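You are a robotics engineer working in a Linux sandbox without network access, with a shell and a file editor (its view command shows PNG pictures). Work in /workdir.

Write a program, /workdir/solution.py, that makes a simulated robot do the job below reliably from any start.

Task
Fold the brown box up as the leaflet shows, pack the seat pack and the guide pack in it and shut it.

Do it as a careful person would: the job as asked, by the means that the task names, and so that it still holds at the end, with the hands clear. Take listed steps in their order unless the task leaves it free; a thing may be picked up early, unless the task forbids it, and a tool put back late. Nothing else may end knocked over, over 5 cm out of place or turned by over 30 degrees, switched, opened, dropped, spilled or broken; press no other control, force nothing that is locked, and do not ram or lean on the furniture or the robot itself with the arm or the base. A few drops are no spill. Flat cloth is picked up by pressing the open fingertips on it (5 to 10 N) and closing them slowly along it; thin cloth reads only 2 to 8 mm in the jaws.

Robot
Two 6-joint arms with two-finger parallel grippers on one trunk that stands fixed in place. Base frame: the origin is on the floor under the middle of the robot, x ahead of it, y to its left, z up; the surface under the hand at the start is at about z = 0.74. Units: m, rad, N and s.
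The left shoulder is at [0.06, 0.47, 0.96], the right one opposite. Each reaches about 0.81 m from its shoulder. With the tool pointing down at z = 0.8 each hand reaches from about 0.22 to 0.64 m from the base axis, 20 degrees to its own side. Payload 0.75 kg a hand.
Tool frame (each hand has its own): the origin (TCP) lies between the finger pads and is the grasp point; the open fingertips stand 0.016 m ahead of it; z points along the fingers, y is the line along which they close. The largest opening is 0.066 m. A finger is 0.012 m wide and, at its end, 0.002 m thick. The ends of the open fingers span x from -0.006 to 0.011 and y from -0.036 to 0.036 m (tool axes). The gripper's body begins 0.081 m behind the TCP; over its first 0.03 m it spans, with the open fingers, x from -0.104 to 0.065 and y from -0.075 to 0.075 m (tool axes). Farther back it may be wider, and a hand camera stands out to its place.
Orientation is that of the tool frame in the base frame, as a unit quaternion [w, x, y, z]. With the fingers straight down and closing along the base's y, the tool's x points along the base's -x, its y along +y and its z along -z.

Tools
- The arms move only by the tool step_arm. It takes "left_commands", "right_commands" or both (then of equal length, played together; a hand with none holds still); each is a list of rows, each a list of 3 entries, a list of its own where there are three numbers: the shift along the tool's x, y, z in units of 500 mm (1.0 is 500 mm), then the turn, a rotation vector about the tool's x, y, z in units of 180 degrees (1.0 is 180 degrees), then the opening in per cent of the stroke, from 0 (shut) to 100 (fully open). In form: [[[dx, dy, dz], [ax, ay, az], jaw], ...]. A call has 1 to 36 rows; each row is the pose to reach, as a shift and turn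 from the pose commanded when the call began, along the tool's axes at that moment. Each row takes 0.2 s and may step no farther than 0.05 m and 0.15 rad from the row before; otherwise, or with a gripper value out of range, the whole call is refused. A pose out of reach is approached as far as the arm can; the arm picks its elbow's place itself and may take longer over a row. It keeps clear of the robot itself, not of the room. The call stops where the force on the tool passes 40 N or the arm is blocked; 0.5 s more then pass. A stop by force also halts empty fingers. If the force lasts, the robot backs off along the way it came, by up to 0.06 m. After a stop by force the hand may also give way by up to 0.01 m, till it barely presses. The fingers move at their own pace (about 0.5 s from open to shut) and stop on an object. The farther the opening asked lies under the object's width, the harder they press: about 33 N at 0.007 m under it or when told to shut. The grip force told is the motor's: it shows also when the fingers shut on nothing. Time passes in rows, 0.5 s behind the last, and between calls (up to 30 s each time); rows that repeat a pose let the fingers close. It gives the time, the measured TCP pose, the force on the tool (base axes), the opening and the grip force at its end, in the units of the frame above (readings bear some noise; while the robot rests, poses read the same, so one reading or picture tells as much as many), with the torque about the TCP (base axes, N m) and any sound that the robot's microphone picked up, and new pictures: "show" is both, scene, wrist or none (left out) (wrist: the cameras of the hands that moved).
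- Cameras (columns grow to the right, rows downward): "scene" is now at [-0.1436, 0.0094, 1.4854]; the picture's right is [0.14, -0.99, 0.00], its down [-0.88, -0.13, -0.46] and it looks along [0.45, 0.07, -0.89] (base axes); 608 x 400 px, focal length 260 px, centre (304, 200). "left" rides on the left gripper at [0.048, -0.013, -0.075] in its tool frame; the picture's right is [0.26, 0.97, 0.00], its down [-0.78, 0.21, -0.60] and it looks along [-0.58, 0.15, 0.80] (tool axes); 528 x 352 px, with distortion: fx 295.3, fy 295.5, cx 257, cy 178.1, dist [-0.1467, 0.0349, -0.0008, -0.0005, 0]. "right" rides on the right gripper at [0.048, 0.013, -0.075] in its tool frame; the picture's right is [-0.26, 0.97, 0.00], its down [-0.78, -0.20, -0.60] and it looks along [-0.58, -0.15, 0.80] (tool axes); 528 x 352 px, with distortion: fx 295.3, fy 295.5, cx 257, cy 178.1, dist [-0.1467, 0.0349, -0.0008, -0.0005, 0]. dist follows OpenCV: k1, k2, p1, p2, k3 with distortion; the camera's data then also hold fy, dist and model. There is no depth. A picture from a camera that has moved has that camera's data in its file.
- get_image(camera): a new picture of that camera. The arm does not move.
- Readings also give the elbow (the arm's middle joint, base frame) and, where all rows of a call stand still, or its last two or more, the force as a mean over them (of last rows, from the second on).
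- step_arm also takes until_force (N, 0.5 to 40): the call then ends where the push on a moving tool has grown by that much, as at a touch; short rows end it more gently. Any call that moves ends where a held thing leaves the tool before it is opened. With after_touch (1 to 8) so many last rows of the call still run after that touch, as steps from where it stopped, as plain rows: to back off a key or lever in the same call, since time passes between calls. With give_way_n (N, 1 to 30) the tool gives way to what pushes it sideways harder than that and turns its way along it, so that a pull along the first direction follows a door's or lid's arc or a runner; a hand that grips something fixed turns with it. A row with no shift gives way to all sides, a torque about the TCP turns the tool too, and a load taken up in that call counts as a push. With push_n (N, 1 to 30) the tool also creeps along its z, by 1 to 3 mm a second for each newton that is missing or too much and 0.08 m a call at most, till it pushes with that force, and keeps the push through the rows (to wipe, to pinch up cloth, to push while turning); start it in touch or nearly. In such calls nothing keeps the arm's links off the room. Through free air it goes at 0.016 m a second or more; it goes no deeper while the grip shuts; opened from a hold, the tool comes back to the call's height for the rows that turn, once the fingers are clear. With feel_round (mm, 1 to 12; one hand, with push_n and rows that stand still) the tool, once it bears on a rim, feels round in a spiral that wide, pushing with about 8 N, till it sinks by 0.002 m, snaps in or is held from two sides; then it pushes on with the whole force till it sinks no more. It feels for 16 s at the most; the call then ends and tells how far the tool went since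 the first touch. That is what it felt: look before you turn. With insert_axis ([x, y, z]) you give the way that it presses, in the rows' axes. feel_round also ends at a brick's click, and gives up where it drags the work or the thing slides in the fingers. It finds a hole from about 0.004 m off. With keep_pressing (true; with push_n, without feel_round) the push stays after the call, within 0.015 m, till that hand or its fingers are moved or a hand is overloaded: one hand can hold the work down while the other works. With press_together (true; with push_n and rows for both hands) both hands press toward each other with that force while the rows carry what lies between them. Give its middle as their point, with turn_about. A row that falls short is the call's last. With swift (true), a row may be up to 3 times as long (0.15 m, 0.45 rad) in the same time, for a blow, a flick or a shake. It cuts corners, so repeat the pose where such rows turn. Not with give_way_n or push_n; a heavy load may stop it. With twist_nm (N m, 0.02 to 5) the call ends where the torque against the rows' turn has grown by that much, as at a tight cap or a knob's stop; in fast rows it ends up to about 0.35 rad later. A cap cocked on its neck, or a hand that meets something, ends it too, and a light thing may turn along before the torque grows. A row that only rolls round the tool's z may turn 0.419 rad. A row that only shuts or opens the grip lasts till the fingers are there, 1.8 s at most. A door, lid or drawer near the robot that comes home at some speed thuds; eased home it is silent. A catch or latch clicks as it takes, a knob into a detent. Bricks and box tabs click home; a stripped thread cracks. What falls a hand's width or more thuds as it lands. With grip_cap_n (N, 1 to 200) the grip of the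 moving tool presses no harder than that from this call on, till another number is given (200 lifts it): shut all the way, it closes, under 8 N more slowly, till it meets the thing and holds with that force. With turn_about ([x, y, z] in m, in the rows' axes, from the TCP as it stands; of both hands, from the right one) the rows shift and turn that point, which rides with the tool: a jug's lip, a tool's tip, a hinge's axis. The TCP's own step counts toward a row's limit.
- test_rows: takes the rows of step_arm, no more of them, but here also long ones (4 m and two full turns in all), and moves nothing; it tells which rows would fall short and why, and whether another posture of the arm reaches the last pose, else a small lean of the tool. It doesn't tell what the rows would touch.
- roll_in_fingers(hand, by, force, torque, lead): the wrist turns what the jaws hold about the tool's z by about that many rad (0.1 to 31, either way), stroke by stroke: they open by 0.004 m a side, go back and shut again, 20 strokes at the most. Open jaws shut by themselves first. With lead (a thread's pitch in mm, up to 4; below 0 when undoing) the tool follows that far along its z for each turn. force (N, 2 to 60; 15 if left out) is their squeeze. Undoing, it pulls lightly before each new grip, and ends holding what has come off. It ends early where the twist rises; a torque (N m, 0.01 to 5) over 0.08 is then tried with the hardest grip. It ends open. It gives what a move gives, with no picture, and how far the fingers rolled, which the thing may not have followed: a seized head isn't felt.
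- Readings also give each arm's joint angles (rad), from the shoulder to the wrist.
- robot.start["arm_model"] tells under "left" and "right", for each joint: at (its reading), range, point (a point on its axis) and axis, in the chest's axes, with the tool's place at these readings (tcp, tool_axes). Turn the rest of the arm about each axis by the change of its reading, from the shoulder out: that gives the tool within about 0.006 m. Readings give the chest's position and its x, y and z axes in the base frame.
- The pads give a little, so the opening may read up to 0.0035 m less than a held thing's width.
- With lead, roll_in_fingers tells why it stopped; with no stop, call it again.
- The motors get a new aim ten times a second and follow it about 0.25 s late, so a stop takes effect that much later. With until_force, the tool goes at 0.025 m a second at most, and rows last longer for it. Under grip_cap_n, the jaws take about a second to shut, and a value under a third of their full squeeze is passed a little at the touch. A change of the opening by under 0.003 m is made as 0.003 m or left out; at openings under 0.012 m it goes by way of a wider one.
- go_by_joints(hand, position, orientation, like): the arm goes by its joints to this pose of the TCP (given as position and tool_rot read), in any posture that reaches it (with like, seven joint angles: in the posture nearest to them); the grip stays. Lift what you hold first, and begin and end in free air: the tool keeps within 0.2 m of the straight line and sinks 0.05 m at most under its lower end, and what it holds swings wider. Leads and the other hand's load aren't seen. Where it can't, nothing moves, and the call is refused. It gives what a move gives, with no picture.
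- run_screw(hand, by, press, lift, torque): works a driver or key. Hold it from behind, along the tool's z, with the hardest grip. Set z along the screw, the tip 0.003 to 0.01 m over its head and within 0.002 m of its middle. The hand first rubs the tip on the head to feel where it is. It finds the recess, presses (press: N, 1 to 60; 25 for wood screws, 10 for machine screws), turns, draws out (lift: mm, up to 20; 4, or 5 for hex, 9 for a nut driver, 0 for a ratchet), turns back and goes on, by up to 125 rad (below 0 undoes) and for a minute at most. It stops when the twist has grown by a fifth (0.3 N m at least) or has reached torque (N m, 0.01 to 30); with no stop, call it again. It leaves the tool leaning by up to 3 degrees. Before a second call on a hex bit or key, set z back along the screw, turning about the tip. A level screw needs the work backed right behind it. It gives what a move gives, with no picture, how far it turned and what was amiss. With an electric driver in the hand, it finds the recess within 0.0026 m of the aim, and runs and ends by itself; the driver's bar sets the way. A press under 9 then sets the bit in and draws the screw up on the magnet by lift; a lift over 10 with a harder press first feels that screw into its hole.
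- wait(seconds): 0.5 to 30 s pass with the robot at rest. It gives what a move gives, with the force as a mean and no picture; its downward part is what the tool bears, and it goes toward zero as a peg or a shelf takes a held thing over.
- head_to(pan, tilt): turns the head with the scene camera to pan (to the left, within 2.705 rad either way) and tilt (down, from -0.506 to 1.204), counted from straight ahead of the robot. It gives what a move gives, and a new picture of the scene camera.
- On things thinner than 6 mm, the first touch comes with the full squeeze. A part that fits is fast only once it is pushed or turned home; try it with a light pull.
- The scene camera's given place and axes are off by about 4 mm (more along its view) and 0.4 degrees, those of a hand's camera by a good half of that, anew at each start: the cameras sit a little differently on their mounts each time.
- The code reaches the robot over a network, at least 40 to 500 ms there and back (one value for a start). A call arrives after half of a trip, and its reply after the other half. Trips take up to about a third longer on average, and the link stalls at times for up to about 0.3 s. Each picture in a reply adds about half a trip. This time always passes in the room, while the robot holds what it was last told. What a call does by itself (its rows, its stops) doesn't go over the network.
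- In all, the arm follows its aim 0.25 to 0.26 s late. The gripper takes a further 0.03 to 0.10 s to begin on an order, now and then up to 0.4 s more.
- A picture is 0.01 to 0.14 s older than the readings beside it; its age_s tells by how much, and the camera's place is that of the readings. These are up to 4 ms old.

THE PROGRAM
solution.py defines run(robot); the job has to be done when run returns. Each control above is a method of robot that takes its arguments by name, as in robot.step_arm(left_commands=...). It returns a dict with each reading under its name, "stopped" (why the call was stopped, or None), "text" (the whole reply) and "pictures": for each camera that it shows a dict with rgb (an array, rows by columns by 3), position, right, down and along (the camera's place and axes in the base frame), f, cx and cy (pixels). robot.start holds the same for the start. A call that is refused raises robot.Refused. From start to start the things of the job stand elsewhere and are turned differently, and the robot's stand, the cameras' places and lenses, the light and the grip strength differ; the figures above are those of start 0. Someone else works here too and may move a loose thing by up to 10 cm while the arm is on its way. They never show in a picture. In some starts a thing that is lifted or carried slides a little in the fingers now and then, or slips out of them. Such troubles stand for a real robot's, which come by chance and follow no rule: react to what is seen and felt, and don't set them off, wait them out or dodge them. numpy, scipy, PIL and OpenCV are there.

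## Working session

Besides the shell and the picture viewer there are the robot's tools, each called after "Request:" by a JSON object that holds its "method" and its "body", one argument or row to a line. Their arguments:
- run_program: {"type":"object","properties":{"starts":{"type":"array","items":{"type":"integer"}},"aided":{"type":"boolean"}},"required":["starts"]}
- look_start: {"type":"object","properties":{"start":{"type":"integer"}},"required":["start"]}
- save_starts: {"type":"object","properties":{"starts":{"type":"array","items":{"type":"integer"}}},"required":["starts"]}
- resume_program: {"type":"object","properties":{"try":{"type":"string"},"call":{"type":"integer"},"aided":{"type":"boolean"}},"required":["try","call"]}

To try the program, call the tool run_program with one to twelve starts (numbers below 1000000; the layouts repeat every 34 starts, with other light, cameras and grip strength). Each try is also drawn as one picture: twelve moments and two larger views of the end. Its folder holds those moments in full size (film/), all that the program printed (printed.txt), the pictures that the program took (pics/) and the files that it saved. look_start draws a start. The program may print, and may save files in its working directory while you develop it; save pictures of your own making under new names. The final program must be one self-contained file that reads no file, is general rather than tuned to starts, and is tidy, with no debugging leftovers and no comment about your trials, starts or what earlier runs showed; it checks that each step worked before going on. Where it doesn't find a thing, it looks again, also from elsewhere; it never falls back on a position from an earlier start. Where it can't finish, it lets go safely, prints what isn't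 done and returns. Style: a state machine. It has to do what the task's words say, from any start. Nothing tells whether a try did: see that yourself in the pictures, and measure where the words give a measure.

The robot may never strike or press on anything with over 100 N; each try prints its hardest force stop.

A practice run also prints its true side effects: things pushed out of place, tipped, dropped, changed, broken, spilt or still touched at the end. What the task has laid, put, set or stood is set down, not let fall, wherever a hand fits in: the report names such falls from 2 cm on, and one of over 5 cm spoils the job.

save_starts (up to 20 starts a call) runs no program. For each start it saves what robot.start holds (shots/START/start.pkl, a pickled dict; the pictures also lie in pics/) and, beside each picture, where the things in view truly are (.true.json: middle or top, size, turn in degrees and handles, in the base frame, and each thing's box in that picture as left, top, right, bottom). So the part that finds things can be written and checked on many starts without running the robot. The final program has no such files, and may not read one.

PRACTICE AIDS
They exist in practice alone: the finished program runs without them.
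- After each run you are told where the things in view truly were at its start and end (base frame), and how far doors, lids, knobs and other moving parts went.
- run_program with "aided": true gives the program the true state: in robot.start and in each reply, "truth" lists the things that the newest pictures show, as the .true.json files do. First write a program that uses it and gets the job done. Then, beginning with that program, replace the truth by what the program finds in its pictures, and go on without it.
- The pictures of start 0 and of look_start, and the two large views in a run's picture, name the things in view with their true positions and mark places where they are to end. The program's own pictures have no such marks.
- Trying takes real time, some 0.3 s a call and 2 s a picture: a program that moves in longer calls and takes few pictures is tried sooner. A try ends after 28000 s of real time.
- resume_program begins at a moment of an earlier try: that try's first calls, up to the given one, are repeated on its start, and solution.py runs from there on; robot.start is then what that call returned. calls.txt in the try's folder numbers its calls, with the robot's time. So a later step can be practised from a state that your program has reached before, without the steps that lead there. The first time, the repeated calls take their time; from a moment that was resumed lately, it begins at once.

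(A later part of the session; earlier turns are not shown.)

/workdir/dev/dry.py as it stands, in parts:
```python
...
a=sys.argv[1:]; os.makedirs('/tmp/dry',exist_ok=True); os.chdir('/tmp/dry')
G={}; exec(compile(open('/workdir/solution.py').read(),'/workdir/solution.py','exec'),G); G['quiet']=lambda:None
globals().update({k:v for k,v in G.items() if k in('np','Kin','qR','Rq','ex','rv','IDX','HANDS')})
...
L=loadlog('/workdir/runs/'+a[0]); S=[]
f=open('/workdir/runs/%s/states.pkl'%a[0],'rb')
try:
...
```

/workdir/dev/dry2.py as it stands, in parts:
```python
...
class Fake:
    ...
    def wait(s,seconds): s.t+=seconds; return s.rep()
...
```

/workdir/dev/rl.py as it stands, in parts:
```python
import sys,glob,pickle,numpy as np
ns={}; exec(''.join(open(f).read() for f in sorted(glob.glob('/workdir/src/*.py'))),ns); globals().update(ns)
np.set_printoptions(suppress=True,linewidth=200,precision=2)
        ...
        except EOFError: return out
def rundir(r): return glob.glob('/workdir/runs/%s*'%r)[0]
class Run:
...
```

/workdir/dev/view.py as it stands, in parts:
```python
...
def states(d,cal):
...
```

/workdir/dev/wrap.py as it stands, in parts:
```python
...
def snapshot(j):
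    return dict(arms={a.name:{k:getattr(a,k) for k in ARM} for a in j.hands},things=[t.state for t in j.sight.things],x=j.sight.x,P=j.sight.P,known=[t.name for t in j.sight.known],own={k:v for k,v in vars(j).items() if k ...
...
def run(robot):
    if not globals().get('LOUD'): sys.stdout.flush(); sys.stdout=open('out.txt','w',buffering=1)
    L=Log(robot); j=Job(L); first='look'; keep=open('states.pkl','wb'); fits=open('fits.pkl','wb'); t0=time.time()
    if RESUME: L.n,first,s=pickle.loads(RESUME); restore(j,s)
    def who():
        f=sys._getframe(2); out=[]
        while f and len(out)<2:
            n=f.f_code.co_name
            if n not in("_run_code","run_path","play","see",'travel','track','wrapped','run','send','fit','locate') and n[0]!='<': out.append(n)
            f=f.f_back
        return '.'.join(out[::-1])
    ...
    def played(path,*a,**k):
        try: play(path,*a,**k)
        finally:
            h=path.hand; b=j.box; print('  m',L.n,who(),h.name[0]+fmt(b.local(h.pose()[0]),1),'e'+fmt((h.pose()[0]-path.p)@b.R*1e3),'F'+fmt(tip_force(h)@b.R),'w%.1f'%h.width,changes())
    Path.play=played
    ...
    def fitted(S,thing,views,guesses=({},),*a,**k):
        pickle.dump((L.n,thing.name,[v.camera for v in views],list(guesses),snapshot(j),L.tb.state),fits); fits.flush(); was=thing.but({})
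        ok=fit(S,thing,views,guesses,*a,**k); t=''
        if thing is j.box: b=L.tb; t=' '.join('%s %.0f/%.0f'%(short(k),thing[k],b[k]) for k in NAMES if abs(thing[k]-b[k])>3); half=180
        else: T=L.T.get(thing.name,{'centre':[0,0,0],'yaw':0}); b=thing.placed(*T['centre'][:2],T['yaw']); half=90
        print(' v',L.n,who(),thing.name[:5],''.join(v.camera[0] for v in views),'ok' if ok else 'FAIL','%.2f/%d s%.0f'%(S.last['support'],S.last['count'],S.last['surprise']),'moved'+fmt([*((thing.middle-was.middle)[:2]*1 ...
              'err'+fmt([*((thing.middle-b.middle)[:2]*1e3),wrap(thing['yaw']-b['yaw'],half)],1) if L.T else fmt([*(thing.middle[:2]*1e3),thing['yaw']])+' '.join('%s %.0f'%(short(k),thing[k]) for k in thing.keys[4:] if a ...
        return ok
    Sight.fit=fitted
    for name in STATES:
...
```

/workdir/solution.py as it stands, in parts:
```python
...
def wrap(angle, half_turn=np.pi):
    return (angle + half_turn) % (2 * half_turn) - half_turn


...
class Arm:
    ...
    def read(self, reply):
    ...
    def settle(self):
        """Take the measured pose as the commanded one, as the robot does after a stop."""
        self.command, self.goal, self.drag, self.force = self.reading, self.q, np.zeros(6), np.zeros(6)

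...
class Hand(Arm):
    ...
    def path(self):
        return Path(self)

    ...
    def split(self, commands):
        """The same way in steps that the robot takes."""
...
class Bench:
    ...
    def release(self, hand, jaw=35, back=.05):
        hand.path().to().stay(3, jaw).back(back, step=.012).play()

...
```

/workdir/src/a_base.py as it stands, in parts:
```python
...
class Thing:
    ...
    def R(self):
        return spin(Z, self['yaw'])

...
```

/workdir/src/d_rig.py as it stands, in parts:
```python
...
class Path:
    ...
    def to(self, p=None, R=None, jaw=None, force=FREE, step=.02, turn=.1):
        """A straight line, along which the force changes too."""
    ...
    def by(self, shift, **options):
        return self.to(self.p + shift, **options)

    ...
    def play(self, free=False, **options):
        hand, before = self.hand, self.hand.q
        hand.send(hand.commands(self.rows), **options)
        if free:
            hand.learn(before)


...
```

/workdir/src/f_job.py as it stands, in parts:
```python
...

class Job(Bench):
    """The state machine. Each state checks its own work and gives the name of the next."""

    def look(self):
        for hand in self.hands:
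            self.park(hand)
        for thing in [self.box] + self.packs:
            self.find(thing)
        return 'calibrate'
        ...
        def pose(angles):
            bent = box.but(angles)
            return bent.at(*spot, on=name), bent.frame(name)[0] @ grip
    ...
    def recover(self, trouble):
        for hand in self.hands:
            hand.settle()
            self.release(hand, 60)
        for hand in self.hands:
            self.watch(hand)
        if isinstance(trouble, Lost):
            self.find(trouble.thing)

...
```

```bash
cd /workdir; cat > dev/build.py <<'E'
"""build.py final | [until=STATE] [from=RUNDIR:CALL] [state=NAME] [extra=FILE] [NAME=value (upper case: a global)]"""
import sys,glob,pickle,re,py_compile
src=''.join(open(f).read() for f in sorted(glob.glob('/workdir/src/*.py'))); o=dict(a.split('=',1) for a in sys.argv[1:] if '=' in a)
def load(f):
    out=[]; f=open(f,'rb')
    while True:
        try: out.append(pickle.load(f))
        except EOFError: return out
if 'final' not in sys.argv:
    res=None
    if 'from' in o:
        run,call=o['from'].split(':'); d,=glob.glob('/workdir/runs/%s'%run) or glob.glob('/workdir/runs/%s_*'%run); call=int(call)
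        S=[s for s in load(d+'/states.pkl') if s[0]==call and s[1]==o.get('state',s[1])]
        if S: res=pickle.dumps(S[-1])
        else: res=pickle.dumps((call,o['state'],[s for s in load(d+'/marks.pkl') if s[0]==call][-1][1]))
    job=src[src.index('class Job'):]; states=['look']+sorted(set(re.findall(r"return '(\w+)'",job))-{'done','look'})
    if 'extra' in o: src+=open(o['extra']).read()
    src+=open('/workdir/dev/wrap.py').read()+'STATES=%r\nUNTIL=%r\nRESUME=%r\n'%(states,o.get('until'),res)+''.join('%s=%s\n'%kv for kv in o.items() if kv[0].isupper())
open('/workdir/solution.py','w').write(src); py_compile.compile('/workdir/solution.py',doraise=True); print('built')
E
python3 - <<'E'
p='/workdir/dev/wrap.py'; s=open(p).read()
s=s.replace("fits=open('fits.pkl','wb'); t0","fits=open('fits.pkl','wb'); marks=open('marks.pkl','wb'); t0")
s=s.replace("            h=path.hand; b=j.box; print(","            pickle.dump((L.n,snapshot(j)),marks); marks.flush()\n            h=path.hand; b=j.box; print(")
s=s.replace("        return ok\n","        pickle.dump((L.n,snapshot(j)),marks); marks.flush()\n        return ok\n")
open(p,'w').write(s)
p='/workdir/src/f_job.py'; s=open(p).read()
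s=s.replace("            hand.settle()\n            self.release(hand, 60)","            self.release(hand, 60)")
open(p,'w').write(s)
E
python3 dev/build.py from=055_start0:224
```

```text
built
```

Request:
{"method": "resume_program", "body": {
  "try": "055_start0",
  "call": 224,
  "aided": true
}}

```text
start 0: the program ran to its end; ended at 1060 s after 200 calls; force stops 1, the hardest at 40 N; side effects: none; picture: runs/056_start0/film.png
truly, at the start (base frame, m): brown box middle [0.401, -0.208, 0.741], turned 135.0 degrees; seat pack middle [0.349, 0.057, 0.752], turned -95.0 degrees; brown box inside top [0.4, -0.209, 0.743], turned 135.0 degrees; guide pack middle [0.487, 0.136, 0.75], turned -49.0 degrees; brown box back wall middle [0.335, -0.274, 0.741], turned to -0.0 degrees (shut 90.0, open 0.0); brown box left back ear middle [0.409, -0.346, 0.741], turned to 0.0 degrees (shut 90.0, open 0.0); brown box lid middle [0.273, -0.336, 0.741], turned to 0.0 degrees (shut 90.0, open 0.0); brown box left side middle [0.474, -0.281, 0.741], turned to 0.0 degrees (shut 90.0, open 0.0); brown box left lid wing middle [0.337, -0.404, 0.741], turned to 0.0 degrees (shut 90.0, open 0.0); brown box right back ear middle [0.263, -0.201, 0.741], turned to 0.0 degrees (shut 90.0, open 0.0); brown box right side middle [0.329, -0.135, 0.741], turned to 0.0 degrees (shut 90.0, open 0.0); brown box right lid wing middle [0.205, -0.272, 0.741], turned to 0.0 degrees (shut 90.0, open 0.0); brown box front wall middle [0.467, -0.142, 0.741], turned to -0.0 degrees (shut 90.0, open 0.0); brown box lid flap middle [0.214, -0.395, 0.741], turned to 0.0 degrees (shut 90.0, open 0.0); brown box left front ear middle [0.542, -0.214, 0.741], turned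 to -0.0 degrees (shut 90.0, open 0.0); brown box wall top middle [0.485, -0.124, 0.741], turned to -0.0 degrees (shut 90.0, open 0.0)
truly, at the end (base frame, m): brown box middle [0.372, 0.041, 0.741], turned 179.0 degrees; seat pack middle [0.339, 0.039, 0.755], turned -92.0 degrees; brown box inside top [0.372, 0.04, 0.743], turned 179.0 degrees; guide pack middle [0.4, 0.041, 0.753], turned -91.0 degrees; brown box wall top middle [0.373, 0.11, 0.785], turned to 84.0 degrees (shut 90.0, open 0.0); brown box front wall middle [0.373, 0.113, 0.763], turned to 89.3 degrees (shut 90.0, open 0.0); brown box inner wall middle [0.373, 0.106, 0.764], turned to 95.0 degrees (shut 90.0, open 0.0); brown box left side middle [0.453, 0.04, 0.763], turned to 89.7 degrees (shut 90.0, open 0.0); brown box right side middle [0.29, 0.043, 0.763], turned to 89.6 degrees (shut 90.0, open 0.0); brown box lid flap middle [0.371, -0.002, 0.899], turned to 85.3 degrees (shut 90.0, open 0.0); brown box lid middle [0.37, -0.038, 0.839], turned to 55.0 degrees (shut 90.0, open 0.0); brown box right lid wing middle [0.292, -0.02, 0.837], turned to 85.9 degrees (shut 90.0, open 0.0); brown box right back ear middle [0.313, -0.027, 0.763], turned to 87.9 degrees (shut 90.0, open 0.0); brown box back wall middle [0.37, -0.044, 0.758], turned to 51.7 degrees (shut 90.0, open 0.0); leaflet middle [0.712, -0.148, 0.873], turned -84.0 degrees
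truly, parts that move: brown box back wall turns from 90 (shut) to 0 (open) degrees: -0 at the start, -0.9 to 90.6 on the way, 51.7 at the end; brown box left back ear turns from 90 (shut) to 0 (open) degrees: 0 at the start, -11.8 to 147.6 on the way, 87.9 at the end; brown box lid turns from 90 (shut) to 0 (open) degrees: 0 at the start, -2.5 to 92.8 on the way, 55 at the end; brown box left side turns from 90 (shut) to 0 (open) degrees: 0 at the start, 0 to 140 on the way, 89.7 at the end; brown box left lid wing turns from 90 (shut) to 0 (open) degrees: 0 at the start, 0 to 144.4 on the way, 85.7 at the end; brown box right back ear turns from 90 (shut) to 0 (open) degrees: 0 at the start, -17.6 to 147.4 on the way, 87.9 at the end; brown box right side turns from 90 (shut) to 0 (open) degrees: 0 at the start, 0 to 142.2 on the way, 89.6 at the end; brown box right lid wing turns from 90 (shut) to 0 (open) degrees: 0 at the start, 0 to 145.2 on the way, 85.9 at the end
```

```bash
cd /workdir; cut -c1-175 runs/056_start0/out.txt
```

```text
## 224 crease_front t 552 real 0 box[383 -190 0] side+ 82 side- 85 fe+ 86 fe- 86 be+ 86 be- 86 
  m 225 press.approach r[1.1 -17.3 43.2] e[1 -0 2] F[2 2 -7] w65.8  
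 v 227 press.approach brown sr ok 0.97/296 s1 moved[0 1 1] err[8.5 4.0 0.6]  |  
  m 228 slide.press r[1.0 -9.9 2.6] e[1 0 1] F[0 1 -12] w65.6  
  m 229 slide.drag r[-4.6 123.7 2.9] e[-1 -2 0] F[-0 5 -13] w66.0 box[377 -59 2]  
  m 230 slide.drag r[-4.7 123.7 2.9] e[-0 0 0] F[-0 -0 -11] w66.0  
 v 231 slide.drag brown s ok 0.98/209 s0 moved[-0 -2 2] err[6.8 3.7 0.6]  |  
  m 232 slide.lift r[0.7 -8.3 71.1] e[-0 -1 -2] F[-2 -3 9] w65.8  
 v 234 crease_front.slide brown sr ok 0.97/313 s1 moved[0 -0 0] err[7.1 3.6 0.6]  |  
  m 235 crease_front.watch r[-56.9 -316.1 199.1] e[-0 2 1] F[-2 -1 -1] w65.8  
  m 236 grip.approach l[-85.7 46.0 57.2] e[-0 -0 -0] F[0 -0 -3] w29.6  
 v 238 grip.approach brown sl ok 0.98/241 s0 moved[0 -0 -0] err[7.1 3.4 0.6]  |  
  m 239 crease_front.grip l[-81.8 47.4 14.1] e[1 1 -3] F[1 -1 -7] w1.9 box[378 -59 1]  
  m 240 crease_front.tip_over l[-82.1 72.5 37.8] e[1 -2 3] F[-1 5 4] w1.9 box[377 -27 -0] front 49 top 8 inner 6 tilt 63 
  m 242 crease_front.tip_over l[-83.4 47.2 16.8] e[-1 1 -1] F[-2 3 12] w1.9 box[377 -59 2] front 26 top 1 inner 1 
  m 243 crease_front.release l[-87.2 45.9 66.8] e[-1 -0 -1] F[-2 2 9] w22.8  
  m 244 crease_front.watch l[-30.6 321.5 199.3] e[0 0 1] F[-2 1 -0] w65.5  
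 v 247 _run_module_as_main.crease_front brown slr ok 0.97/707 s5 moved[1 -2 0] err[7.6 3.3 0.4]  |  
## 247 roll_front t 600 real 67  
  m 248 press.approach r[-20.5 -29.0 40.0] e[-0 -0 0] F[0 1 -1] w65.8  
 v 250 press.approach brown sr ok 0.94/255 s0 moved[0 1 -0] err[7.5 3.4 0.6]  |  
  m 251 roll_front.press r[-19.7 -11.8 3.8] e[0 0 0] F[-1 -1 -13] w66.0  
  m 252 roll_front.approach l[-31.1 198.9 56.2] e[-1 1 1] F[4 -7 -6] w15.8  
 v 254 roll_front.approach brown sl ok 0.97/258 s2 moved[1 -1 -0] err[8.0 3.5 0.6]  |  
  m 255 _run_module_as_main.roll_front l[-28.5 160.0 25.7] e[2 2 1] F[1 -5 -8] w15.6  
  m 256 _run_module_as_main.roll_front l[-28.2 152.2 37.8] e[2 1 -0] F[-1 -2 -5] w21.1 front 36 
  m 257 _run_module_as_main.roll_front l[-28.3 141.4 49.4] e[3 0 1] F[-1 -2 -5] w27.0 front 45 top 4 inner 4 
  m 258 _run_module_as_main.roll_front l[-28.9 129.1 57.3] e[4 -1 2] F[-2 -2 -4] w30.8 front 54 top 6 
  m 259 _run_module_as_main.roll_front l[-31.1 119.8 62.2] e[2 -2 3] F[-1 -2 -6] w36.4 front 62 inner 6 
  m 260 _run_module_as_main.roll_front l[-30.8 110.4 63.7] e[2 -3 2] F[1 -4 -4] w39.3 box[377 -61 2] front 70 
  m 261 _run_module_as_main.roll_front l[-31.3 102.7 64.6] e[1 -2 2] F[1 -4 -6] w42.2 front 76 fe- 88 
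  m 262 _run_module_as_main.roll_front l[-31.1 89.7 64.0] e[-0 -1 0] F[1 -5 -9] w42.2 front 86 fe+ 89 
  m 263 _run_module_as_main.roll_front l[-30.5 81.0 63.8] e[-0 -0 -0] F[2 -6 -10] w42.2 front 91 top 8 fe+ 91 fe- 90 
  m 264 _run_module_as_main.roll_front l[-29.6 68.6 59.8] e[0 -0 0] F[1 -6 -8] w42.2 top 21 inner 12 fe+ 100 fe- 106 
  m 265 _run_module_as_main.roll_front l[-29.7 62.7 55.1] e[0 1 0] F[2 -8 -13] w42.3 top 34 
  m 266 _run_module_as_main.roll_front l[-30.1 53.5 41.8] e[-0 -1 1] F[2 -11 -8] w45.9 top 56 inner 15 fe+ 102 fe- 111 
  m 267 _run_module_as_main.roll_front l[-29.9 54.7 37.1] e[0 -2 2] F[1 -9 -19] w37.7 top 51 inner 42 fe- 108 
  m 268 _run_module_as_main.roll_front l[-29.6 58.5 34.3] e[0 -1 2] F[1 -7 -9] w27.9 top 40 inner 78 fe+ 94 fe- 99 
  m 269 _run_module_as_main.roll_front l[-29.6 63.1 31.9] e[0 -1 3] F[-3 -2 4] w17.7 top 43 inner 104 side+ 85 fe+ 92 fe- 92 
  m 270 _run_module_as_main.roll_front l[-29.8 67.4 30.4] e[0 -1 2] F[-1 -1 0] w9.2 top 54 inner 121 side+ 87 side- 87 fe+ 90 fe- 90 
## 270 latch_front t 646 real 127  
  m 271 _run_module_as_main.latch_front l[-30.0 67.4 30.4] e[-0 -0 -0] F[-1 0 3] w9.4  
  m 272 _run_module_as_main.latch_front l[-32.9 67.9 15.7] e[-3 1 -3] F[-1 1 -4] w9.5 top 58 
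  m 273 _run_module_as_main.latch_front l[-33.9 68.1 14.0] e[-1 0 -2] F[1 -1 -6] w8.8 top 60 inner 119 
  m 274 latch_front.lift r[-21.0 -14.0 61.5] e[-1 -0 -2] F[0 -0 -2] w65.8  
  m 275 _run_module_as_main.latch_front r[54.0 58.9 67.3] e[-1 -1 -3] F[-0 1 -4] w33.3  
 v 277 _run_module_as_main.latch_front brown sr ok 0.94/218 s3 moved[-2 -2 1] err[6.1 3.0 0.8] top 51/60 inner 115/119 side+ 82/88 fe+ 86/90 fe- 86/90 |  
  m 278 _run_module_as_main.latch_front r[55.8 66.3 50.2] e[1 0 -2] F[1 2 -1] w0.0  
  m 279 _run_module_as_main.latch_front r[54.2 65.7 52.1] e[-0 -0 -2] F[-0 1 -1] w0.0  
  m 280 _run_module_as_main.latch_front r[54.0 65.9 52.8] e[-1 -0 -2] F[-1 -1 1] w0.0  
  m 281 _run_module_as_main.latch_front r[55.7 67.1 49.4] e[0 1 2] F[0 1 -0] w0.0  
  m 282 _run_module_as_main.latch_front r[55.6 67.0 49.4] e[-0 1 2] F[-1 2 -9] w0.0 top 62 
  m 283 _run_module_as_main.latch_front r[55.5 66.7 49.1] e[-0 1 2] F[-1 2 -12] w0.0 top 66 inner 114 
  m 284 _run_module_as_main.latch_front r[55.5 65.9 47.5] e[-0 -0 -0] F[-2 3 -15] w0.0 top 81 inner 100 heard: click, click
  m 285 _run_module_as_main.latch_front r[55.4 -39.5 98.2] e[0 0 -2] F[1 0 3] w0.0  
  m 286 latch_front.release l[-55.4 70.6 58.8] e[-1 0 -1] F[-2 2 4] w33.2  
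  m 287 latch_front.watch l[-28.0 321.7 198.9] e[-1 -0 0] F[-2 1 9] w66.0  
  m 288 latch_front.watch r[-59.0 -317.5 199.6] e[1 -0 1] F[-1 -1 -1] w66.0  
 v 291 _run_module_as_main.latch_front brown slr ok 0.87/874 s12 moved[1 -0 0] err[8.3 2.3 0.8] top 59/80 inner 128/99 side+ 83/89 fe+ 86/90 fe- 85/90 |  
## 291 crease_back t 686 real 179  
  m 292 grip.approach r[-9.0 67.2 60.4] e[-1 -1 -2] F[1 1 1] w33.0  
 v 294 grip.approach brown sr ok 0.94/220 s2 moved[-1 1 -0] err[7.6 3.0 0.7] side+ 83/89 fe+ 86/90 fe- 86/90 |  
  m 295 clamp.grip r[0.1 67.8 22.5] e[0 -0 -1] F[3 3 -3] w8.3 box[378 -63 2]  
  m 296 crease_back.steer r[0.7 16.8 22.4] e[-1 -0 -1] F[1 -0 -7] w8.3 box[377 -114 -1]  
  m 297 crease_back.tip_over r[1.4 -89.7 142.3] e[1 0 2] F[-1 -2 -1] w8.7 box[377 -189 -0] top 79 inner 102 back 84 be+ 89 be- 89 tilt 84 
  m 299 crease_back.tip_over r[1.2 67.3 24.0] e[0 -1 1] F[-1 -1 5] w8.3 box[375 -114 -1] top 76 inner 104 back 39 be+ 87 be- 87 
  m 300 crease_back.release r[-11.2 66.3 67.8] e[-2 -2 -4] F[-2 -2 6] w33.3  
  m 301 crease_back.watch r[-42.4 -320.7 199.2] e[1 -1 1] F[0 0 -8] w66.0  
 v 304 _run_module_as_main.crease_back brown slr ok 0.92/764 s23 moved[0 -2 -0] err[8.1 1.8 0.8] top 81/75 side+ 83/89 fe+ 86/90 fe- 86/90 |  
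## 304 fold_lid t 730 real 220  
  m 305 grip.approach l[-51.6 69.7 56.8] e[-2 1 -3] F[0 -1 2] w33.0  
 v 307 grip.approach brown sl ok 0.98/238 s1 moved[-0 1 -0] err[7.9 2.6 0.6] top 80/75 side+ 83/89 fe+ 86/90 fe- 86/90 |  
  m 308 clamp.grip l[-31.8 66.9 25.8] e[-2 -1 1] F[3 -3 -4] w8.3 box[377 -117 -1] top 74 inner 106 
  m 309 fold_lid.steer l[-20.0 90.9 25.6] e[-2 -2 1] F[2 -0 -8] w8.3 box[378 -97 -11]  
  m 310 grip.approach r[142.8 -257.4 144.2] e[1 -1 -0] F[2 1 -1] w30.9  
 v 312 grip.approach brown sr ok 0.96/325 s4 moved[1 -3 -0] err[7.2 2.5 0.6] top 80/74 side+ 83/89 fe+ 86/90 fe- 86/90 |  
  m 313 crease.grip r[102.7 -188.2 87.5] e[-0 -1 -3] F[0 1 -0] w1.9 back 37 
  m 314 fold_lid.crease r[56.8 -134.9 132.6] e[1 -1 -2] F[-0 0 3] w1.9 box[378 -95 -11] back 57 lid 2 flap -8 wing+ 144 
  m 316 fold_lid.crease r[78.2 -170.6 111.0] e[-1 1 -0] F[-2 -4 11] w1.9 back 37 lid 0 flap -1 wing+ 86 
  m 317 crease.release r[81.6 -217.4 193.9] e[0 -1 -1] F[-2 -3 7] w20.7  
  m 318 fold_lid.watch r[14.4 -323.5 197.4] e[0 -1 -1] F[-1 -1 -4] w66.0  
 v 321 _run_module_as_main.fold_lid brown slr ok 0.96/355 s4 moved[-0 2 0] err[7.4 2.2 0.8] top 80/74 side+ 84/89 fe+ 86/90 fe- 86/90 |  
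  m 322 fold_lid.steer l[-62.6 46.9 25.5] e[-0 0 0] F[-0 -1 -4] w8.3 box[380 -91 20]  
  m 323 grip.approach r[-140.4 -262.4 141.1] e[1 -3 1] F[3 1 -3] w30.9  
 v 325 grip.approach brown sr ok 0.85/292 s3 moved[-1 -0 -0] err[6.9 2.6 0.7] top 80/74 side+ 84/89 fe+ 86/90 fe- 86/90 |  
  m 326 crease.grip r[-101.2 -190.1 88.5] e[2 -1 -0] F[1 2 -1] w1.9  
  m 327 fold_lid.crease r[-55.4 -171.2 111.5] e[0 -3 -1] F[1 0 3] w1.9 back 43 flap -15 wing- 145 
  m 329 fold_lid.crease r[-77.7 -175.3 109.7] e[1 -2 -0] F[0 -0 3] w1.9 back 39 lid -2 flap -4 wing- 86 
  m 330 crease.release r[-81.5 -220.3 191.4] e[-0 0 -1] F[-3 -2 4] w20.7  
  m 331 fold_lid.watch r[-154.2 -284.3 199.2] e[1 -0 1] F[1 0 -8] w66.0  
 v 334 _run_module_as_main.fold_lid brown slr ok 0.92/384 s6 moved[1 -0 1] err[8.0 2.6 1.3] top 80/74 flap -0/-4 side+ 84/89 fe+ 85/90 fe- 86/90 |  
  m 335 fold_lid.steer l[-17.9 59.9 25.4] e[-3 0 1] F[1 1 -4] w8.3 box[375 -113 -1]  
  m 336 grip.approach r[0.8 -269.6 146.6] e[1 -1 1] F[1 1 -1] w30.8  
 v 338 grip.approach brown sr ok 0.99/300 s3 moved[1 1 0] err[7.5 2.6 1.0] top 80/73 flap -0/-4 side+ 84/89 fe+ 85/90 fe- 86/90 |  
  m 339 crease.grip r[0.3 -228.4 115.3] e[0 -1 -2] F[-1 2 -0] w1.9 flap 0 
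  m 340 fold_lid.crease r[0.4 -227.0 40.5] e[0 -0 -1] F[-1 2 4] w1.9 box[374 -112 -2] back 11 lid -1 flap 143 
  m 342 fold_lid.crease r[0.1 -201.4 120.8] e[0 0 -2] F[0 -1 -4] w1.9 flap 86 
  m 343 crease.release r[-0.4 -174.5 163.6] e[-0 1 -1] F[-1 1 4] w20.7  
  m 344 fold_lid.watch r[-38.4 -320.3 197.6] e[-0 0 -1] F[-0 0 -0] w66.0 back 26 
 v 347 _run_module_as_main.fold_lid brown slr ok 0.97/417 s3 moved[-0 -0 -1] err[7.6 0.5 0.5] top 80/73 flap 90/85 side+ 84/88 fe+ 85/90 fe- 86/90 |  
  m 348 fold_lid.steer l[-48.4 207.2 25.4] e[-1 -1 0] F[1 0 -4] w8.3 box[367 26 0]  
  m 349 fold_lid.release l[-58.1 73.7 66.8] e[-0 1 -2] F[-2 1 3] w33.3 top 72 
## 349 pack t 877 real 415  
  m 350 pack.watch l[-31.0 319.0 199.5] e[-1 -1 1] F[0 1 4] w66.0  
 v 352 _run_module_as_main.pack brown sl ok 0.85/522 s6 moved[1 0 -0] err[6.9 1.1 0.0] top 80/72 flap 90/85 side+ 85/88 fe+ 85/90 fe- 86/90 wing- 89/86 |  
 v 353 _run_module_as_main.pack guide s ok 0.96/50 s0 moved[-0 -1 -1] err[3.1 0.8 -0.2]  |  
  m 354 grip.approach l[114.2 231.6 63.2] e[-1 -1 -1] F[1 0 1] w62.1  
 v 356 grip.approach guide sl ok 1.00/79 s1 moved[0 1 1] err[3.6 1.9 0.6]  |  
  m 357 carry.grip l[115.9 219.4 5.2] e[1 -1 -0] F[3 -2 -3] w45.7  
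  m 358 carry.hover l[30.3 -2.9 56.8] e[-1 1 -2] F[0 -1 -0] w45.7  
 v 360 pack.carry brown sl ok 0.96/378 s4 moved[0 1 -0] err[6.9 1.8 -0.1] top 80/72 flap 90/85 side+ 85/88 fe+ 85/90 fe- 86/90 |  
  m 361 carry.set_down l[29.9 -3.7 9.1] e[-1 0 1] F[1 -2 -6] w45.7  
  m 362 carry.set_down l[29.8 -3.8 81.5] e[-1 0 -2] F[1 -0 2] w52.7  
 v 364 pack.carry guide sl ok 0.76/67 s1 moved[-2 3 1] err[6.0 2.1 0.8]  |  
  m 365 pack.watch l[-33.3 320.0 199.4] e[0 -0 1] F[-1 1 -1] w65.6  
 v 367 _run_module_as_main.pack brown sl ok 0.87/522 s4 moved[1 -1 0] err[6.6 1.9 0.3] top 80/72 flap 90/85 side+ 85/88 fe+ 85/90 fe- 86/90 |  
 v 368 _run_module_as_main.pack seat  s ok 1.00/54 s0 moved[0 0 -0] err[5.7 0.3 0.8]  |  
  m 369 grip.approach l[-23.3 222.5 67.2] e[-0 -1 2] F[2 -1 -12] w57.6  
 v 371 grip.approach seat  sl ok 1.00/79 s1 moved[-0 1 0] err[5.6 1.0 0.9]  |  
  m 372 carry.grip l[-23.2 225.0 4.3] e[-0 1 -1] F[1 -0 -8] w41.7  
  m 373 carry.hover l[-32.2 -2.0 56.4] e[-1 2 -3] F[-2 3 12] w41.7  
 v 375 pack.carry brown sl ok 0.97/278 s2 moved[1 0 -0] err[7.1 2.1 0.1] top 80/72 flap 90/85 side+ 85/88 fe+ 85/90 fe- 86/90 |  
  m 376 carry.set_down l[-32.8 -3.8 7.8] e[-2 0 -1] F[1 -2 -11] w41.7  
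  m 377 carry.set_down l[-33.1 -4.8 81.7] e[-2 -1 -2] F[-0 1 8] w48.6  
 v 379 pack.carry seat  sl ok 0.95/44 s0 moved[-1 0 0] err[6.8 1.5 1.1]  |  
## 379 shut t 929 real 492  
  m 381 press.approach l[-0.5 93.7 77.4] e[-1 1 -0] F[2 -5 -7] w65.6  
 v 383 press.approach brown sl ok 0.95/402 s4 moved[-0 0 0] err[6.8 2.2 0.2] top 80/72 flap 90/85 side+ 85/88 fe+ 85/90 fe- 86/90 |  
  m 384 shut.press l[1.5 64.0 52.5] e[2 -1 3] F[1 -1 -11] w65.6  
  m 385 shut.approach r[2.7 -267.9 69.3] e[3 -0 0] F[1 2 -1] w66.0  
 v 387 shut.approach brown sr ok 0.97/331 s1 moved[-0 0 -0] err[6.8 2.3 0.0] top 80/72 flap 90/85 side+ 85/88 fe+ 85/90 fe- 86/90 |  
  m 389 _run_module_as_main.shut r[1.0 27.1 98.8] e[1 -1 -1] F[0 2 -6] w65.8 back 91 lid 62 be+ 90 be- 90 
  m 390 _run_module_as_main.shut l[-1.3 79.3 53.5] e[-1 -1 -2] F[-2 5 5] w65.6  
  m 391 _run_module_as_main.shut r[0.1 35.8 80.3] e[0 -1 -2] F[-1 0 -2] w66.0 lid 72 
  m 392 _run_module_as_main.shut l[1.7 71.0 54.7] e[2 1 -0] F[3 -6 -5] w65.6 flap 90 
  m 393 _run_module_as_main.shut l[0.2 64.0 54.8] e[1 2 -0] F[1 -4 -6] w65.6 flap 104 
  m 394 _run_module_as_main.shut l[1.2 62.0 54.1] e[3 2 -1] F[2 -7 -6] w65.6 flap 109 
  m 395 _run_module_as_main.shut r[1.5 39.6 66.4] e[2 -1 -1] F[-0 2 -6] w66.0 box[368 25 -0] back 86 lid 85 
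  m 396 _run_module_as_main.shut l[1.0 77.3 29.2] e[1 0 -1] F[1 -2 -3] w65.6 flap 91 
  m 397 _run_module_as_main.shut r[0.8 44.5 43.0] e[1 1 3] F[1 4 -2] w66.0 back 90 lid 92 flap 88 side+ 90 side- 90 be+ 94 be- 94 
  m 398 _run_module_as_main.shut r[-0.9 43.7 87.9] e[-2 -1 -5] F[0 0 -1] w66.0 back 89 be+ 90 be- 90 
  m 399 _run_module_as_main.shut l[-0.3 111.1 63.5] e[-0 -1 -2] F[-2 4 3] w65.6 back 85 lid 76 flap 85 
  m 401 shut.watch l[-35.0 320.9 199.0] e[-0 1 1] F[-0 0 -2] w65.6 lid 74 
  m 402 shut.watch r[-34.7 -319.9 198.6] e[0 0 0] F[-1 -1 -0] w66.0 back 52 lid 55 be+ 88 be- 88 
 v 405 _run_module_as_main.shut brown slr ok 0.68/581 s15 moved[0 -2 0] err[7.3 2.2 0.6] top 80/72 back 56/52 lid 50/55 flap 89/85 side+ 85/90 fe+ 85/90 fe- 86/90 |  
shut: the lid is not shut
  m 406 recover.release l[-34.5 322.2 248.2] e[-1 1 0] F[-1 0 8] w38.6  
  m 407 recover.release r[-35.9 -317.7 247.7] e[-0 0 -1] F[-0 -1 8] w40.1  
  m 408 recover.watch l[-34.8 320.5 200.1] e[-0 1 2] F[2 -1 -10] w65.6  
  m 409 recover.watch r[-36.1 -320.1 199.2] e[-1 -0 1] F[1 0 -8] w66.0  
## 409 shut t 1006 real 575  
  m 410 press.approach l[-0.2 92.8 77.8] e[-0 -0 0] F[4 -6 -4] w65.6  
 v 412 press.approach brown sl ok 0.80/399 s3 moved[0 0 -0] err[7.4 2.6 0.5] top 80/72 back 56/52 lid 50/55 flap 89/85 side+ 85/90 fe+ 85/90 fe- 86/90 |  
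  m 413 shut.press l[1.7 63.7 52.0] e[2 -1 3] F[-0 1 -9] w66.0  
  m 414 shut.approach r[2.3 -219.7 139.0] e[2 1 1] F[0 1 -0] w66.0  
 v 416 shut.approach brown sr ok 0.87/394 s1 moved[0 0 -0] err[7.1 3.3 0.5] top 80/72 back 56/52 lid 51/55 flap 89/85 side+ 85/90 fe+ 85/90 fe- 86/90 |  
  m 417 _run_module_as_main.shut r[1.6 19.8 154.9] e[2 -9 55] F[1 2 -2] w66.0 top 84 inner 95 back 65 lid 64 be- 101 tilt 12 STOP stopped in row 29 (right hand): the force on 
shut: the right hand was stopped: stopped in row 29 (right hand): the force on the tool passed its limit at 40 N (the readings are from after the stop); the commanded pose is 
  m 418 recover.release l[3.4 103.7 92.9] e[1 -4 6] F[-3 7 3] w39.6 box[372 41 -1] back 52 lid 55 be- 88 
  m 419 recover.release r[3.2 -23.4 191.9] e[2 -1 10] F[-3 -3 -5] w39.9  
  m 420 recover.watch l[-36.0 318.1 204.4] e[0 -2 6] F[2 0 -12] w65.6  
  m 421 recover.watch r[-34.7 -321.1 204.5] e[-1 -1 6] F[-0 -1 -5] w66.0  
## 421 shut t 1051 real 616  
  m 422 press.approach l[3.7 89.7 85.1] e[4 -3 7] F[-0 0 -5] w65.6  
 v 424 press.approach brown sl FAIL 0.23/413 s7 moved[0 0 0] err[3.7 -14.9 0.9] top 80/84 inner 105/95 back 56/52 lid 51/55 flap 89/85 side+ 85/90 fe+ 85/90 fe- 86/90 |  
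shut: the brown box is not where it was
## end 424 t 1059 real 624   [-0.1 -0.4 -0.1 -0.7 0.0 -1.6] [0.7 -0.0 -0.0 -0.9 -2.7 -4.2]
```

View /workdir/runs/056_start0/film.png

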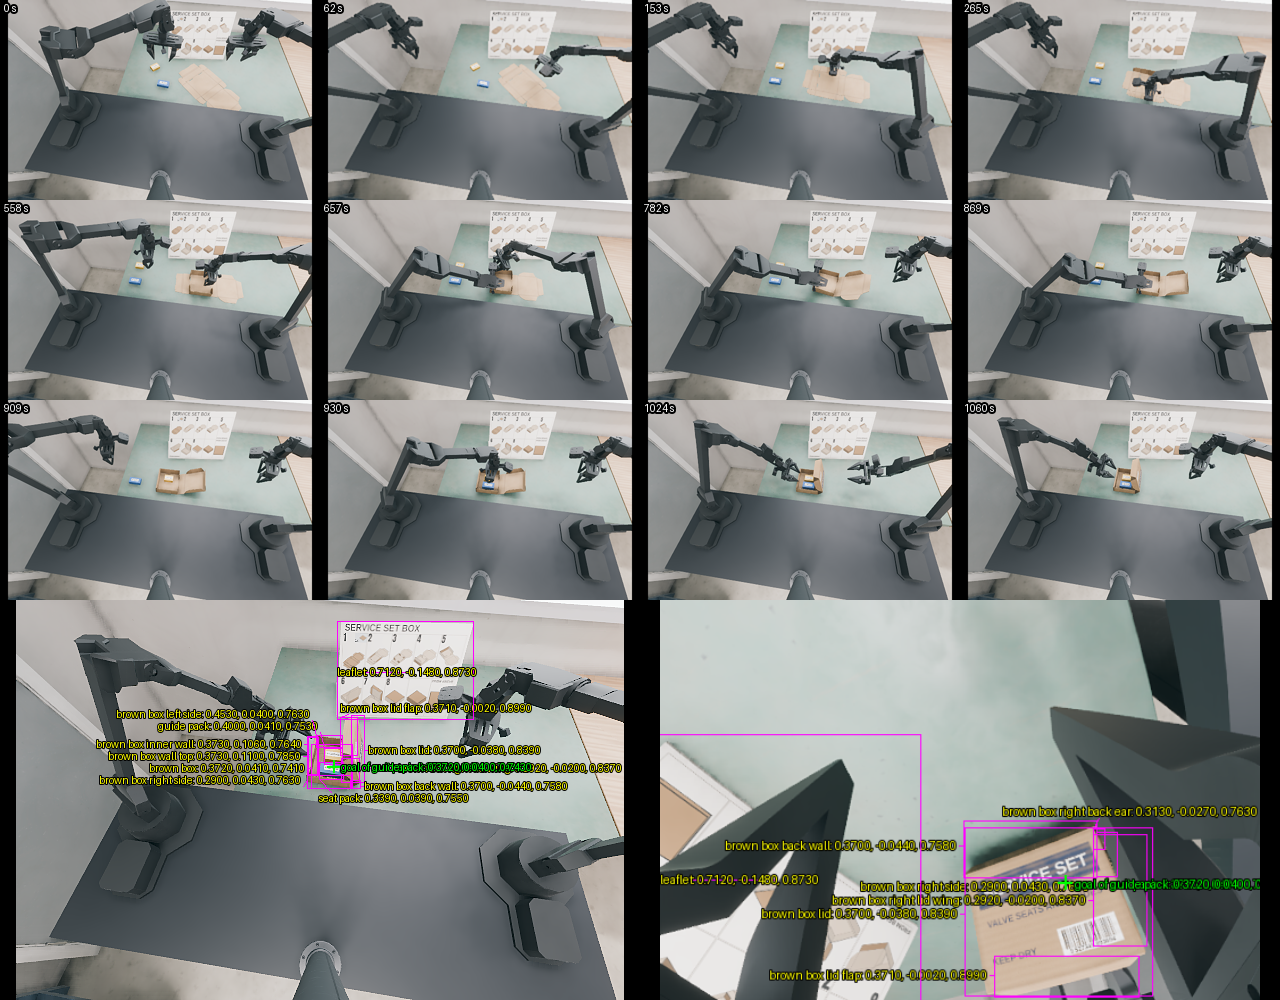

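```bash
cd /workdir; ls runs/053_start17 runs/052_start17; tail -40 runs/053_start17/out.txt 2>/dev/null | cut -c1-230 || true; tail -30 runs/053_start17/printed.txt | cut -c1-230
```

```text
runs/052_start17:
calls.txt
film
film.png
log.pkl
out.txt
pics
printed.txt
solution.py
states.pkl

runs/053_start17:
calls.txt
film
film.png
log.pkl
out.txt
pics
printed.txt
solution.py
states.pkl
243 lid  l[-1.1 69.4 42.5] F[0 -2 -2] |9| r[1.5 28.3 96.2] F[0 4 -6] |14| box 383 -108 -0.2 tilt1 front 90 top 74 inner 105 back 91 lid 63 flap 86 side+ 89 fear+ 90 bear+ 90 wing+ 86 side- 88 fear- 90 bear- 90 wing- 86
245 lid  l[-1.2 69.7 42.2] F[1 -2 -3] |9| r[1.6 34.1 85.7] F[0 3 -5] |14| box 383 -108 -0.4 tilt1 top 74 back 91 lid 69 flap 86
247 unload  l[-1.9 70.7 43.1] F[0 1 2] |20| r[1.6 35.3 85.4] F[0 1 -2] |15| box 382 -107 -0.7 top 74 back 91 lid 69 flap 86
249 push  l[-1.7 68.3 46. ] F[-2 1 5] |11| r[1.5 35.4 85.8] F[0 1 -2] |14| box 382 -106 -1.1 top 74 back 91 lid 69 flap 86
251 push  l[-1.7 65.2 45.4] F[0 -3 -1] |24| r[1.8 35. 86.2] F[0 2 -3] |10| box 383 -106 -1.5 top 74 back 91 lid 69 flap 92
253 push  l[-1.4 65.1 45.5] F[2 -9 -5] |23| r[1.9 35.5 86.3] F[0 4 -5] |11| box 384 -108 -1.3 front 91 top 74 back 91 lid 69 flap 92
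255 lid 73  l[-1.6 64.8 45.6] F[2 -8 -5] |20| r[1.8 35.3 86. ] F[3 11 -14] |23| box 385 -108 -1.5 top 74 back 91 lid 69 flap 92
257 lid 76  l[-1.5 65.1 45.6] F[2 -8 -4] |22| r[1.9 37.4 84.5] F[5 15 -19] |28| box 385 -108 -1.3 top 74 back 91 lid 70 flap 95 bear+ 93 bear- 93
259 lid 79  l[-1.3 65. 46.5] F[1 -6 -2] |17| r[1.4 43.1 72.6] F[5 11 -12] |14| box 384 -110 -1.1 front 90 top 74 back 91 lid 76 flap 98 bear+ 97 bear- 97
263 backstop  l[-1.6 82.7 26.8] F[0 -2 -1] |17| r[1.4 45.9 69. ] F[2 4 -4] |10| box 382 -111 -1.7 top 74 back 90 lid 79 flap 96 bear+ 90 bear- 90
265 lid 83  l[-1.5 82.3 26.8] F[0 -1 -1] |17| r[1.1 46.3 63.3] F[3 7 -10] |14| box 382 -111 -1.7 top 74 back 90 lid 82 flap 96
267 lid 87  l[-1.3 81.9 27. ] F[0 -2 -1] |15| r[1.2 47.4 54.9] F[2 6 -11] |15| box 382 -111 -1.7 top 74 back 90 lid 86 flap 94
269 lid 90  l[-1.3 81.7 27.1] F[0 -2 -2] |13| r[1.2 47.6 49.1] F[1 3 -8] |15| box 382 -111 -1.7 top 74 back 90 lid 89 flap 91
271 lid 92  l[-1.2 81.5 27.2] F[0 -2 -2] |11| r[0.9 47.8 45.5] F[1 4 -5] |13| box 382 -111 -1.7 top 74 back 91 lid 90 flap 90
273 lid 94  l[-1.8 80.5 27.2] F[0 -2 -2] |12| r[1.2 48. 43. ] F[1 2 -6] |7| box 382 -110 -1.7 top 74 back 91 lid 92 flap 90
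275 off  l[-0.6 80.7 27.2] F[0 -2 -2] |10| r[1.5 49.1 92.8] F[0 0 -1] |9| box 381 -111 -1.5 top 74 back 90 lid 92 flap 90
278 later  l[-0.9 79.9 26.5] F[1 -2 -2] |7| r[3. 50. 96.7] F[0 1 0] |7| box 381 -111 -1.5 top 74 back 90 lid 92 flap 90
```

```bash
cd /workdir; cat > /tmp/a.py <<'E'
import sys; sys.path.insert(0,'/workdir/dev'); from rl import *
R_=Run('056_start0')
for n in range(389,404):
    r=R_.log[n][2]; T={t['name'].replace('brown box ',''):t for t in r.get('truth',[])}
    print(n,R_.log[n][0],'%.1f'%r.get('time_s',0),{k:T[k]['now'] for k in ('back wall','lid','lid flap','left lid wing','right lid wing','left side','right side','wall top','inner wall','front wall') if k in T})
print(R_.log[397][2]['text']); 
for t in R_.log[397][2]['truth']:
    if 'lid' in t['name'] or 'inside' in t['name']: print(t)
E
python3 /tmp/a.py
```

```text
389 step_arm 960.1 {'back wall': 90.6, 'lid': 61.5, 'lid flap': 84.9, 'left lid wing': 86.1, 'right lid wing': 86.1, 'left side': 88.5, 'right side': 88.5, 'wall top': 72.5, 'inner wall': 106.1, 'front wall': 89.6}
390 step_arm 962.5 {'back wall': 90.6, 'lid': 61.9, 'lid flap': 84.9, 'left lid wing': 86.1, 'right lid wing': 86.1, 'left side': 88.5, 'right side': 88.5, 'wall top': 72.5, 'inner wall': 106.1, 'front wall': 89.6}
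391 step_arm 964.6 {'back wall': 90.6, 'lid': 72.4, 'lid flap': 84.9, 'left lid wing': 86.5, 'right lid wing': 86.5, 'left side': 88.5, 'right side': 88.5, 'wall top': 72.5, 'inner wall': 106.1, 'front wall': 89.6}
392 step_arm 965.8 {'back wall': 90.6, 'lid': 72.4, 'lid flap': 89.8, 'left lid wing': 86.5, 'right lid wing': 86.5, 'left side': 88.5, 'right side': 88.5, 'wall top': 72.5, 'inner wall': 106.1, 'front wall': 89.6}
393 step_arm 967.0 {'back wall': 90.5, 'lid': 72.4, 'lid flap': 103.8, 'left lid wing': 86.5, 'right lid wing': 86.5, 'left side': 88.5, 'right side': 88.5, 'wall top': 72.5, 'inner wall': 106.1, 'front wall': 89.6}
394 step_arm 968.2 {'back wall': 90.5, 'lid': 72.4, 'lid flap': 108.7, 'left lid wing': 86.5, 'right lid wing': 86.5, 'left side': 88.5, 'right side': 88.5, 'wall top': 72.5, 'inner wall': 106.1, 'front wall': 89.7}
395 step_arm 970.2 {'back wall': 86.2, 'lid': 84.6, 'lid flap': 107.9, 'left lid wing': 86.8, 'right lid wing': 86.8, 'left side': 88.5, 'right side': 88.5, 'wall top': 72.5, 'inner wall': 106.1, 'front wall': 89.7}
396 step_arm 972.2 {'back wall': 86.4, 'lid': 84.9, 'lid flap': 90.9, 'left lid wing': 86.8, 'right lid wing': 86.9, 'left side': 88.5, 'right side': 88.5, 'wall top': 72.5, 'inner wall': 106.1, 'front wall': 89.7}
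397 step_arm 975.6 {'back wall': 90.4, 'lid': 92.4, 'lid flap': 88.0, 'left lid wing': 87.5, 'right lid wing': 87.5, 'left side': 89.6, 'right side': 89.6, 'wall top': 72.5, 'inner wall': 106.2, 'front wall': 89.7}
398 step_arm 978.8 {'back wall': 88.7, 'lid': 92.8, 'lid flap': 87.2, 'left lid wing': 87.5, 'right lid wing': 87.5, 'left side': 89.6, 'right side': 89.6, 'wall top': 72.5, 'inner wall': 106.2, 'front wall': 89.7}
399 step_arm 980.2 {'back wall': 84.7, 'lid': 75.7, 'lid flap': 85.4, 'left lid wing': 87.2, 'right lid wing': 87.2, 'left side': 89.6, 'right side': 89.6, 'wall top': 72.5, 'inner wall': 106.2, 'front wall': 89.7}
400 step_arm 988.2 {'back wall': 84.4, 'lid': 74.3, 'lid flap': 85.4, 'left lid wing': 87.2, 'right lid wing': 87.2, 'left side': 89.6, 'right side': 89.6, 'wall top': 72.5, 'inner wall': 106.2, 'front wall': 89.7}
401 step_arm 989.8 {'back wall': 84.4, 'lid': 74.0, 'lid flap': 85.4, 'left lid wing': 87.2, 'right lid wing': 87.2, 'left side': 89.6, 'right side': 89.6, 'wall top': 72.5, 'inner wall': 106.2, 'front wall': 89.7}
402 step_arm 994.4 {'back wall': 52.1, 'lid': 55.4, 'lid flap': 85.3, 'left lid wing': 86.0, 'right lid wing': 86.4, 'left side': 89.6, 'right side': 89.6, 'wall top': 72.5, 'inner wall': 106.2, 'front wall': 89.7}
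403 get_image 0.0 {'back wall': 52.1, 'lid': 55.4, 'lid flap': 85.3, 'right lid wing': 86.4, 'left side': 89.6, 'right side': 89.6, 'wall top': 72.5, 'inner wall': 106.2, 'front wall': 89.7}
time_s: 975.6
left_position: [0.3753, 0.118, 0.7781]
left_tool_rot: [0.273, 0.667, -0.639, 0.268]
left_contact_force: [-6.1, 6.1, 5.1]
left_mean force: [-5.61, 6.44, 5.12]
left_moment: [-0.18, 0.21, -0.09]
left_width: 0.0656
left_gripper_force: 0.0
left_joint angles: [0.592, 0.6, 0.0, 1.981, 1.511, 0.623, 0.876]
left_elbow: [0.2421, 0.3477, 1.1741]
right_position: [0.3727, 0.0574, 0.7981]
right_tool_rot: [0.183, -0.647, 0.704, 0.231]
right_contact_force: [-3.9, -6.8, 7.2]
right_mean force: [-4.84, -7.81, 7.19]
right_moment: [-0.22, 0.14, 0.19]
right_width: 0.066
right_gripper_force: 0.1
right_joint angles: [0.913, 0.852, 0.0, 1.243, 0.637, 0.682, -1.002]
right_elbow: [0.2221, -0.26, 1.113]
right joints allow a turn about the tool's z of: [4.014, -1.92]
chest position: [0.0001, 0.0002, 0.9597]
chest axes: [[1.0, 0.0, 0.0], [0.0, 1.0, 0.0], [0.0, 0.0, 1.0]]
head pan, tilt: [0.145, 1.094]
{'name': 'brown box inside', 'top': [0.368, 0.022, 0.743], 'size': [0.136, 0.106], 'yaw': 179.0}
{'name': 'brown box lid flap', 'centre': [0.369, 0.085, 0.761], 'handles': [[0.369, 0.085, 0.751]], 'moves': 'turns', 'axis': [-1.0, 0.01, 0.0], 'pivot': [0.369, 0.086, 0.778], 'now': 88.0, 'shut_open': [90.0, 0.0]}
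{'name': 'brown box lid', 'centre': [0.368, 0.019, 0.781], 'moves': 'turns', 'axis': [-1.0, 0.01, 0.0], 'pivot': [0.367, -0.047, 0.784], 'now': 92.4, 'shut_open': [90.0, 0.0]}
{'name': 'brown box left lid wing', 'centre': [0.446, 0.021, 0.765], 'handles': [[0.446, 0.03, 0.754]], 'moves': 'turns', 'axis': [0.01, 1.0, -0.05], 'pivot': [0.445, 0.019, 0.781], 'now': 87.5, 'shut_open': [90.0, 0.0]}
{'name': 'brown box right lid wing', 'centre': [0.29, 0.022, 0.765], 'handles': [[0.29, 0.031, 0.754]], 'moves': 'turns', 'axis': [-0.01, -1.0, 0.05], 'pivot': [0.291, 0.02, 0.781], 'now': 87.5, 'shut_open': [90.0, 0.0]}
```

```bash
cd /workdir; sed -i "s/if n not in(\"_run_code\",/if n not in('_run_module_as_main',\"_run_code\",/" dev/wrap.py; cat > /tmp/x.py <<'E'

def tell(self,tag,n=1,dt=2):
    for i in range(n):
        self.rig.wait(dt); r=self.rig.call('get_image',camera='scene'); b=self.rig.robot.tb
        print('   ',tag,' '.join('%s %.1f'%(k,b[k]) for k in ('back','lid','flap','wing+','wing-','side+','side-','top','inner','front')))
def exp(self):
    front,back,box=self.left,self.right,self.box
    tell(self,'pressed',1,1)
    front.path().by(box.R@Y*.02,step=.005).back(.05).play()
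    tell(self,'front off',1,30)
    back.path().to(*back.pose()).by(Z*.01,step=.003).play()
    tell(self,'lifted 10',4,2)
    back.path().by(Z*.04,step=.01).play()
    tell(self,'lifted 50',3,10)
    return 'done'
Job.exp=exp
E
python3 dev/build.py from=056_start0:397 state=exp extra=/tmp/x.py
```

```text
built
```

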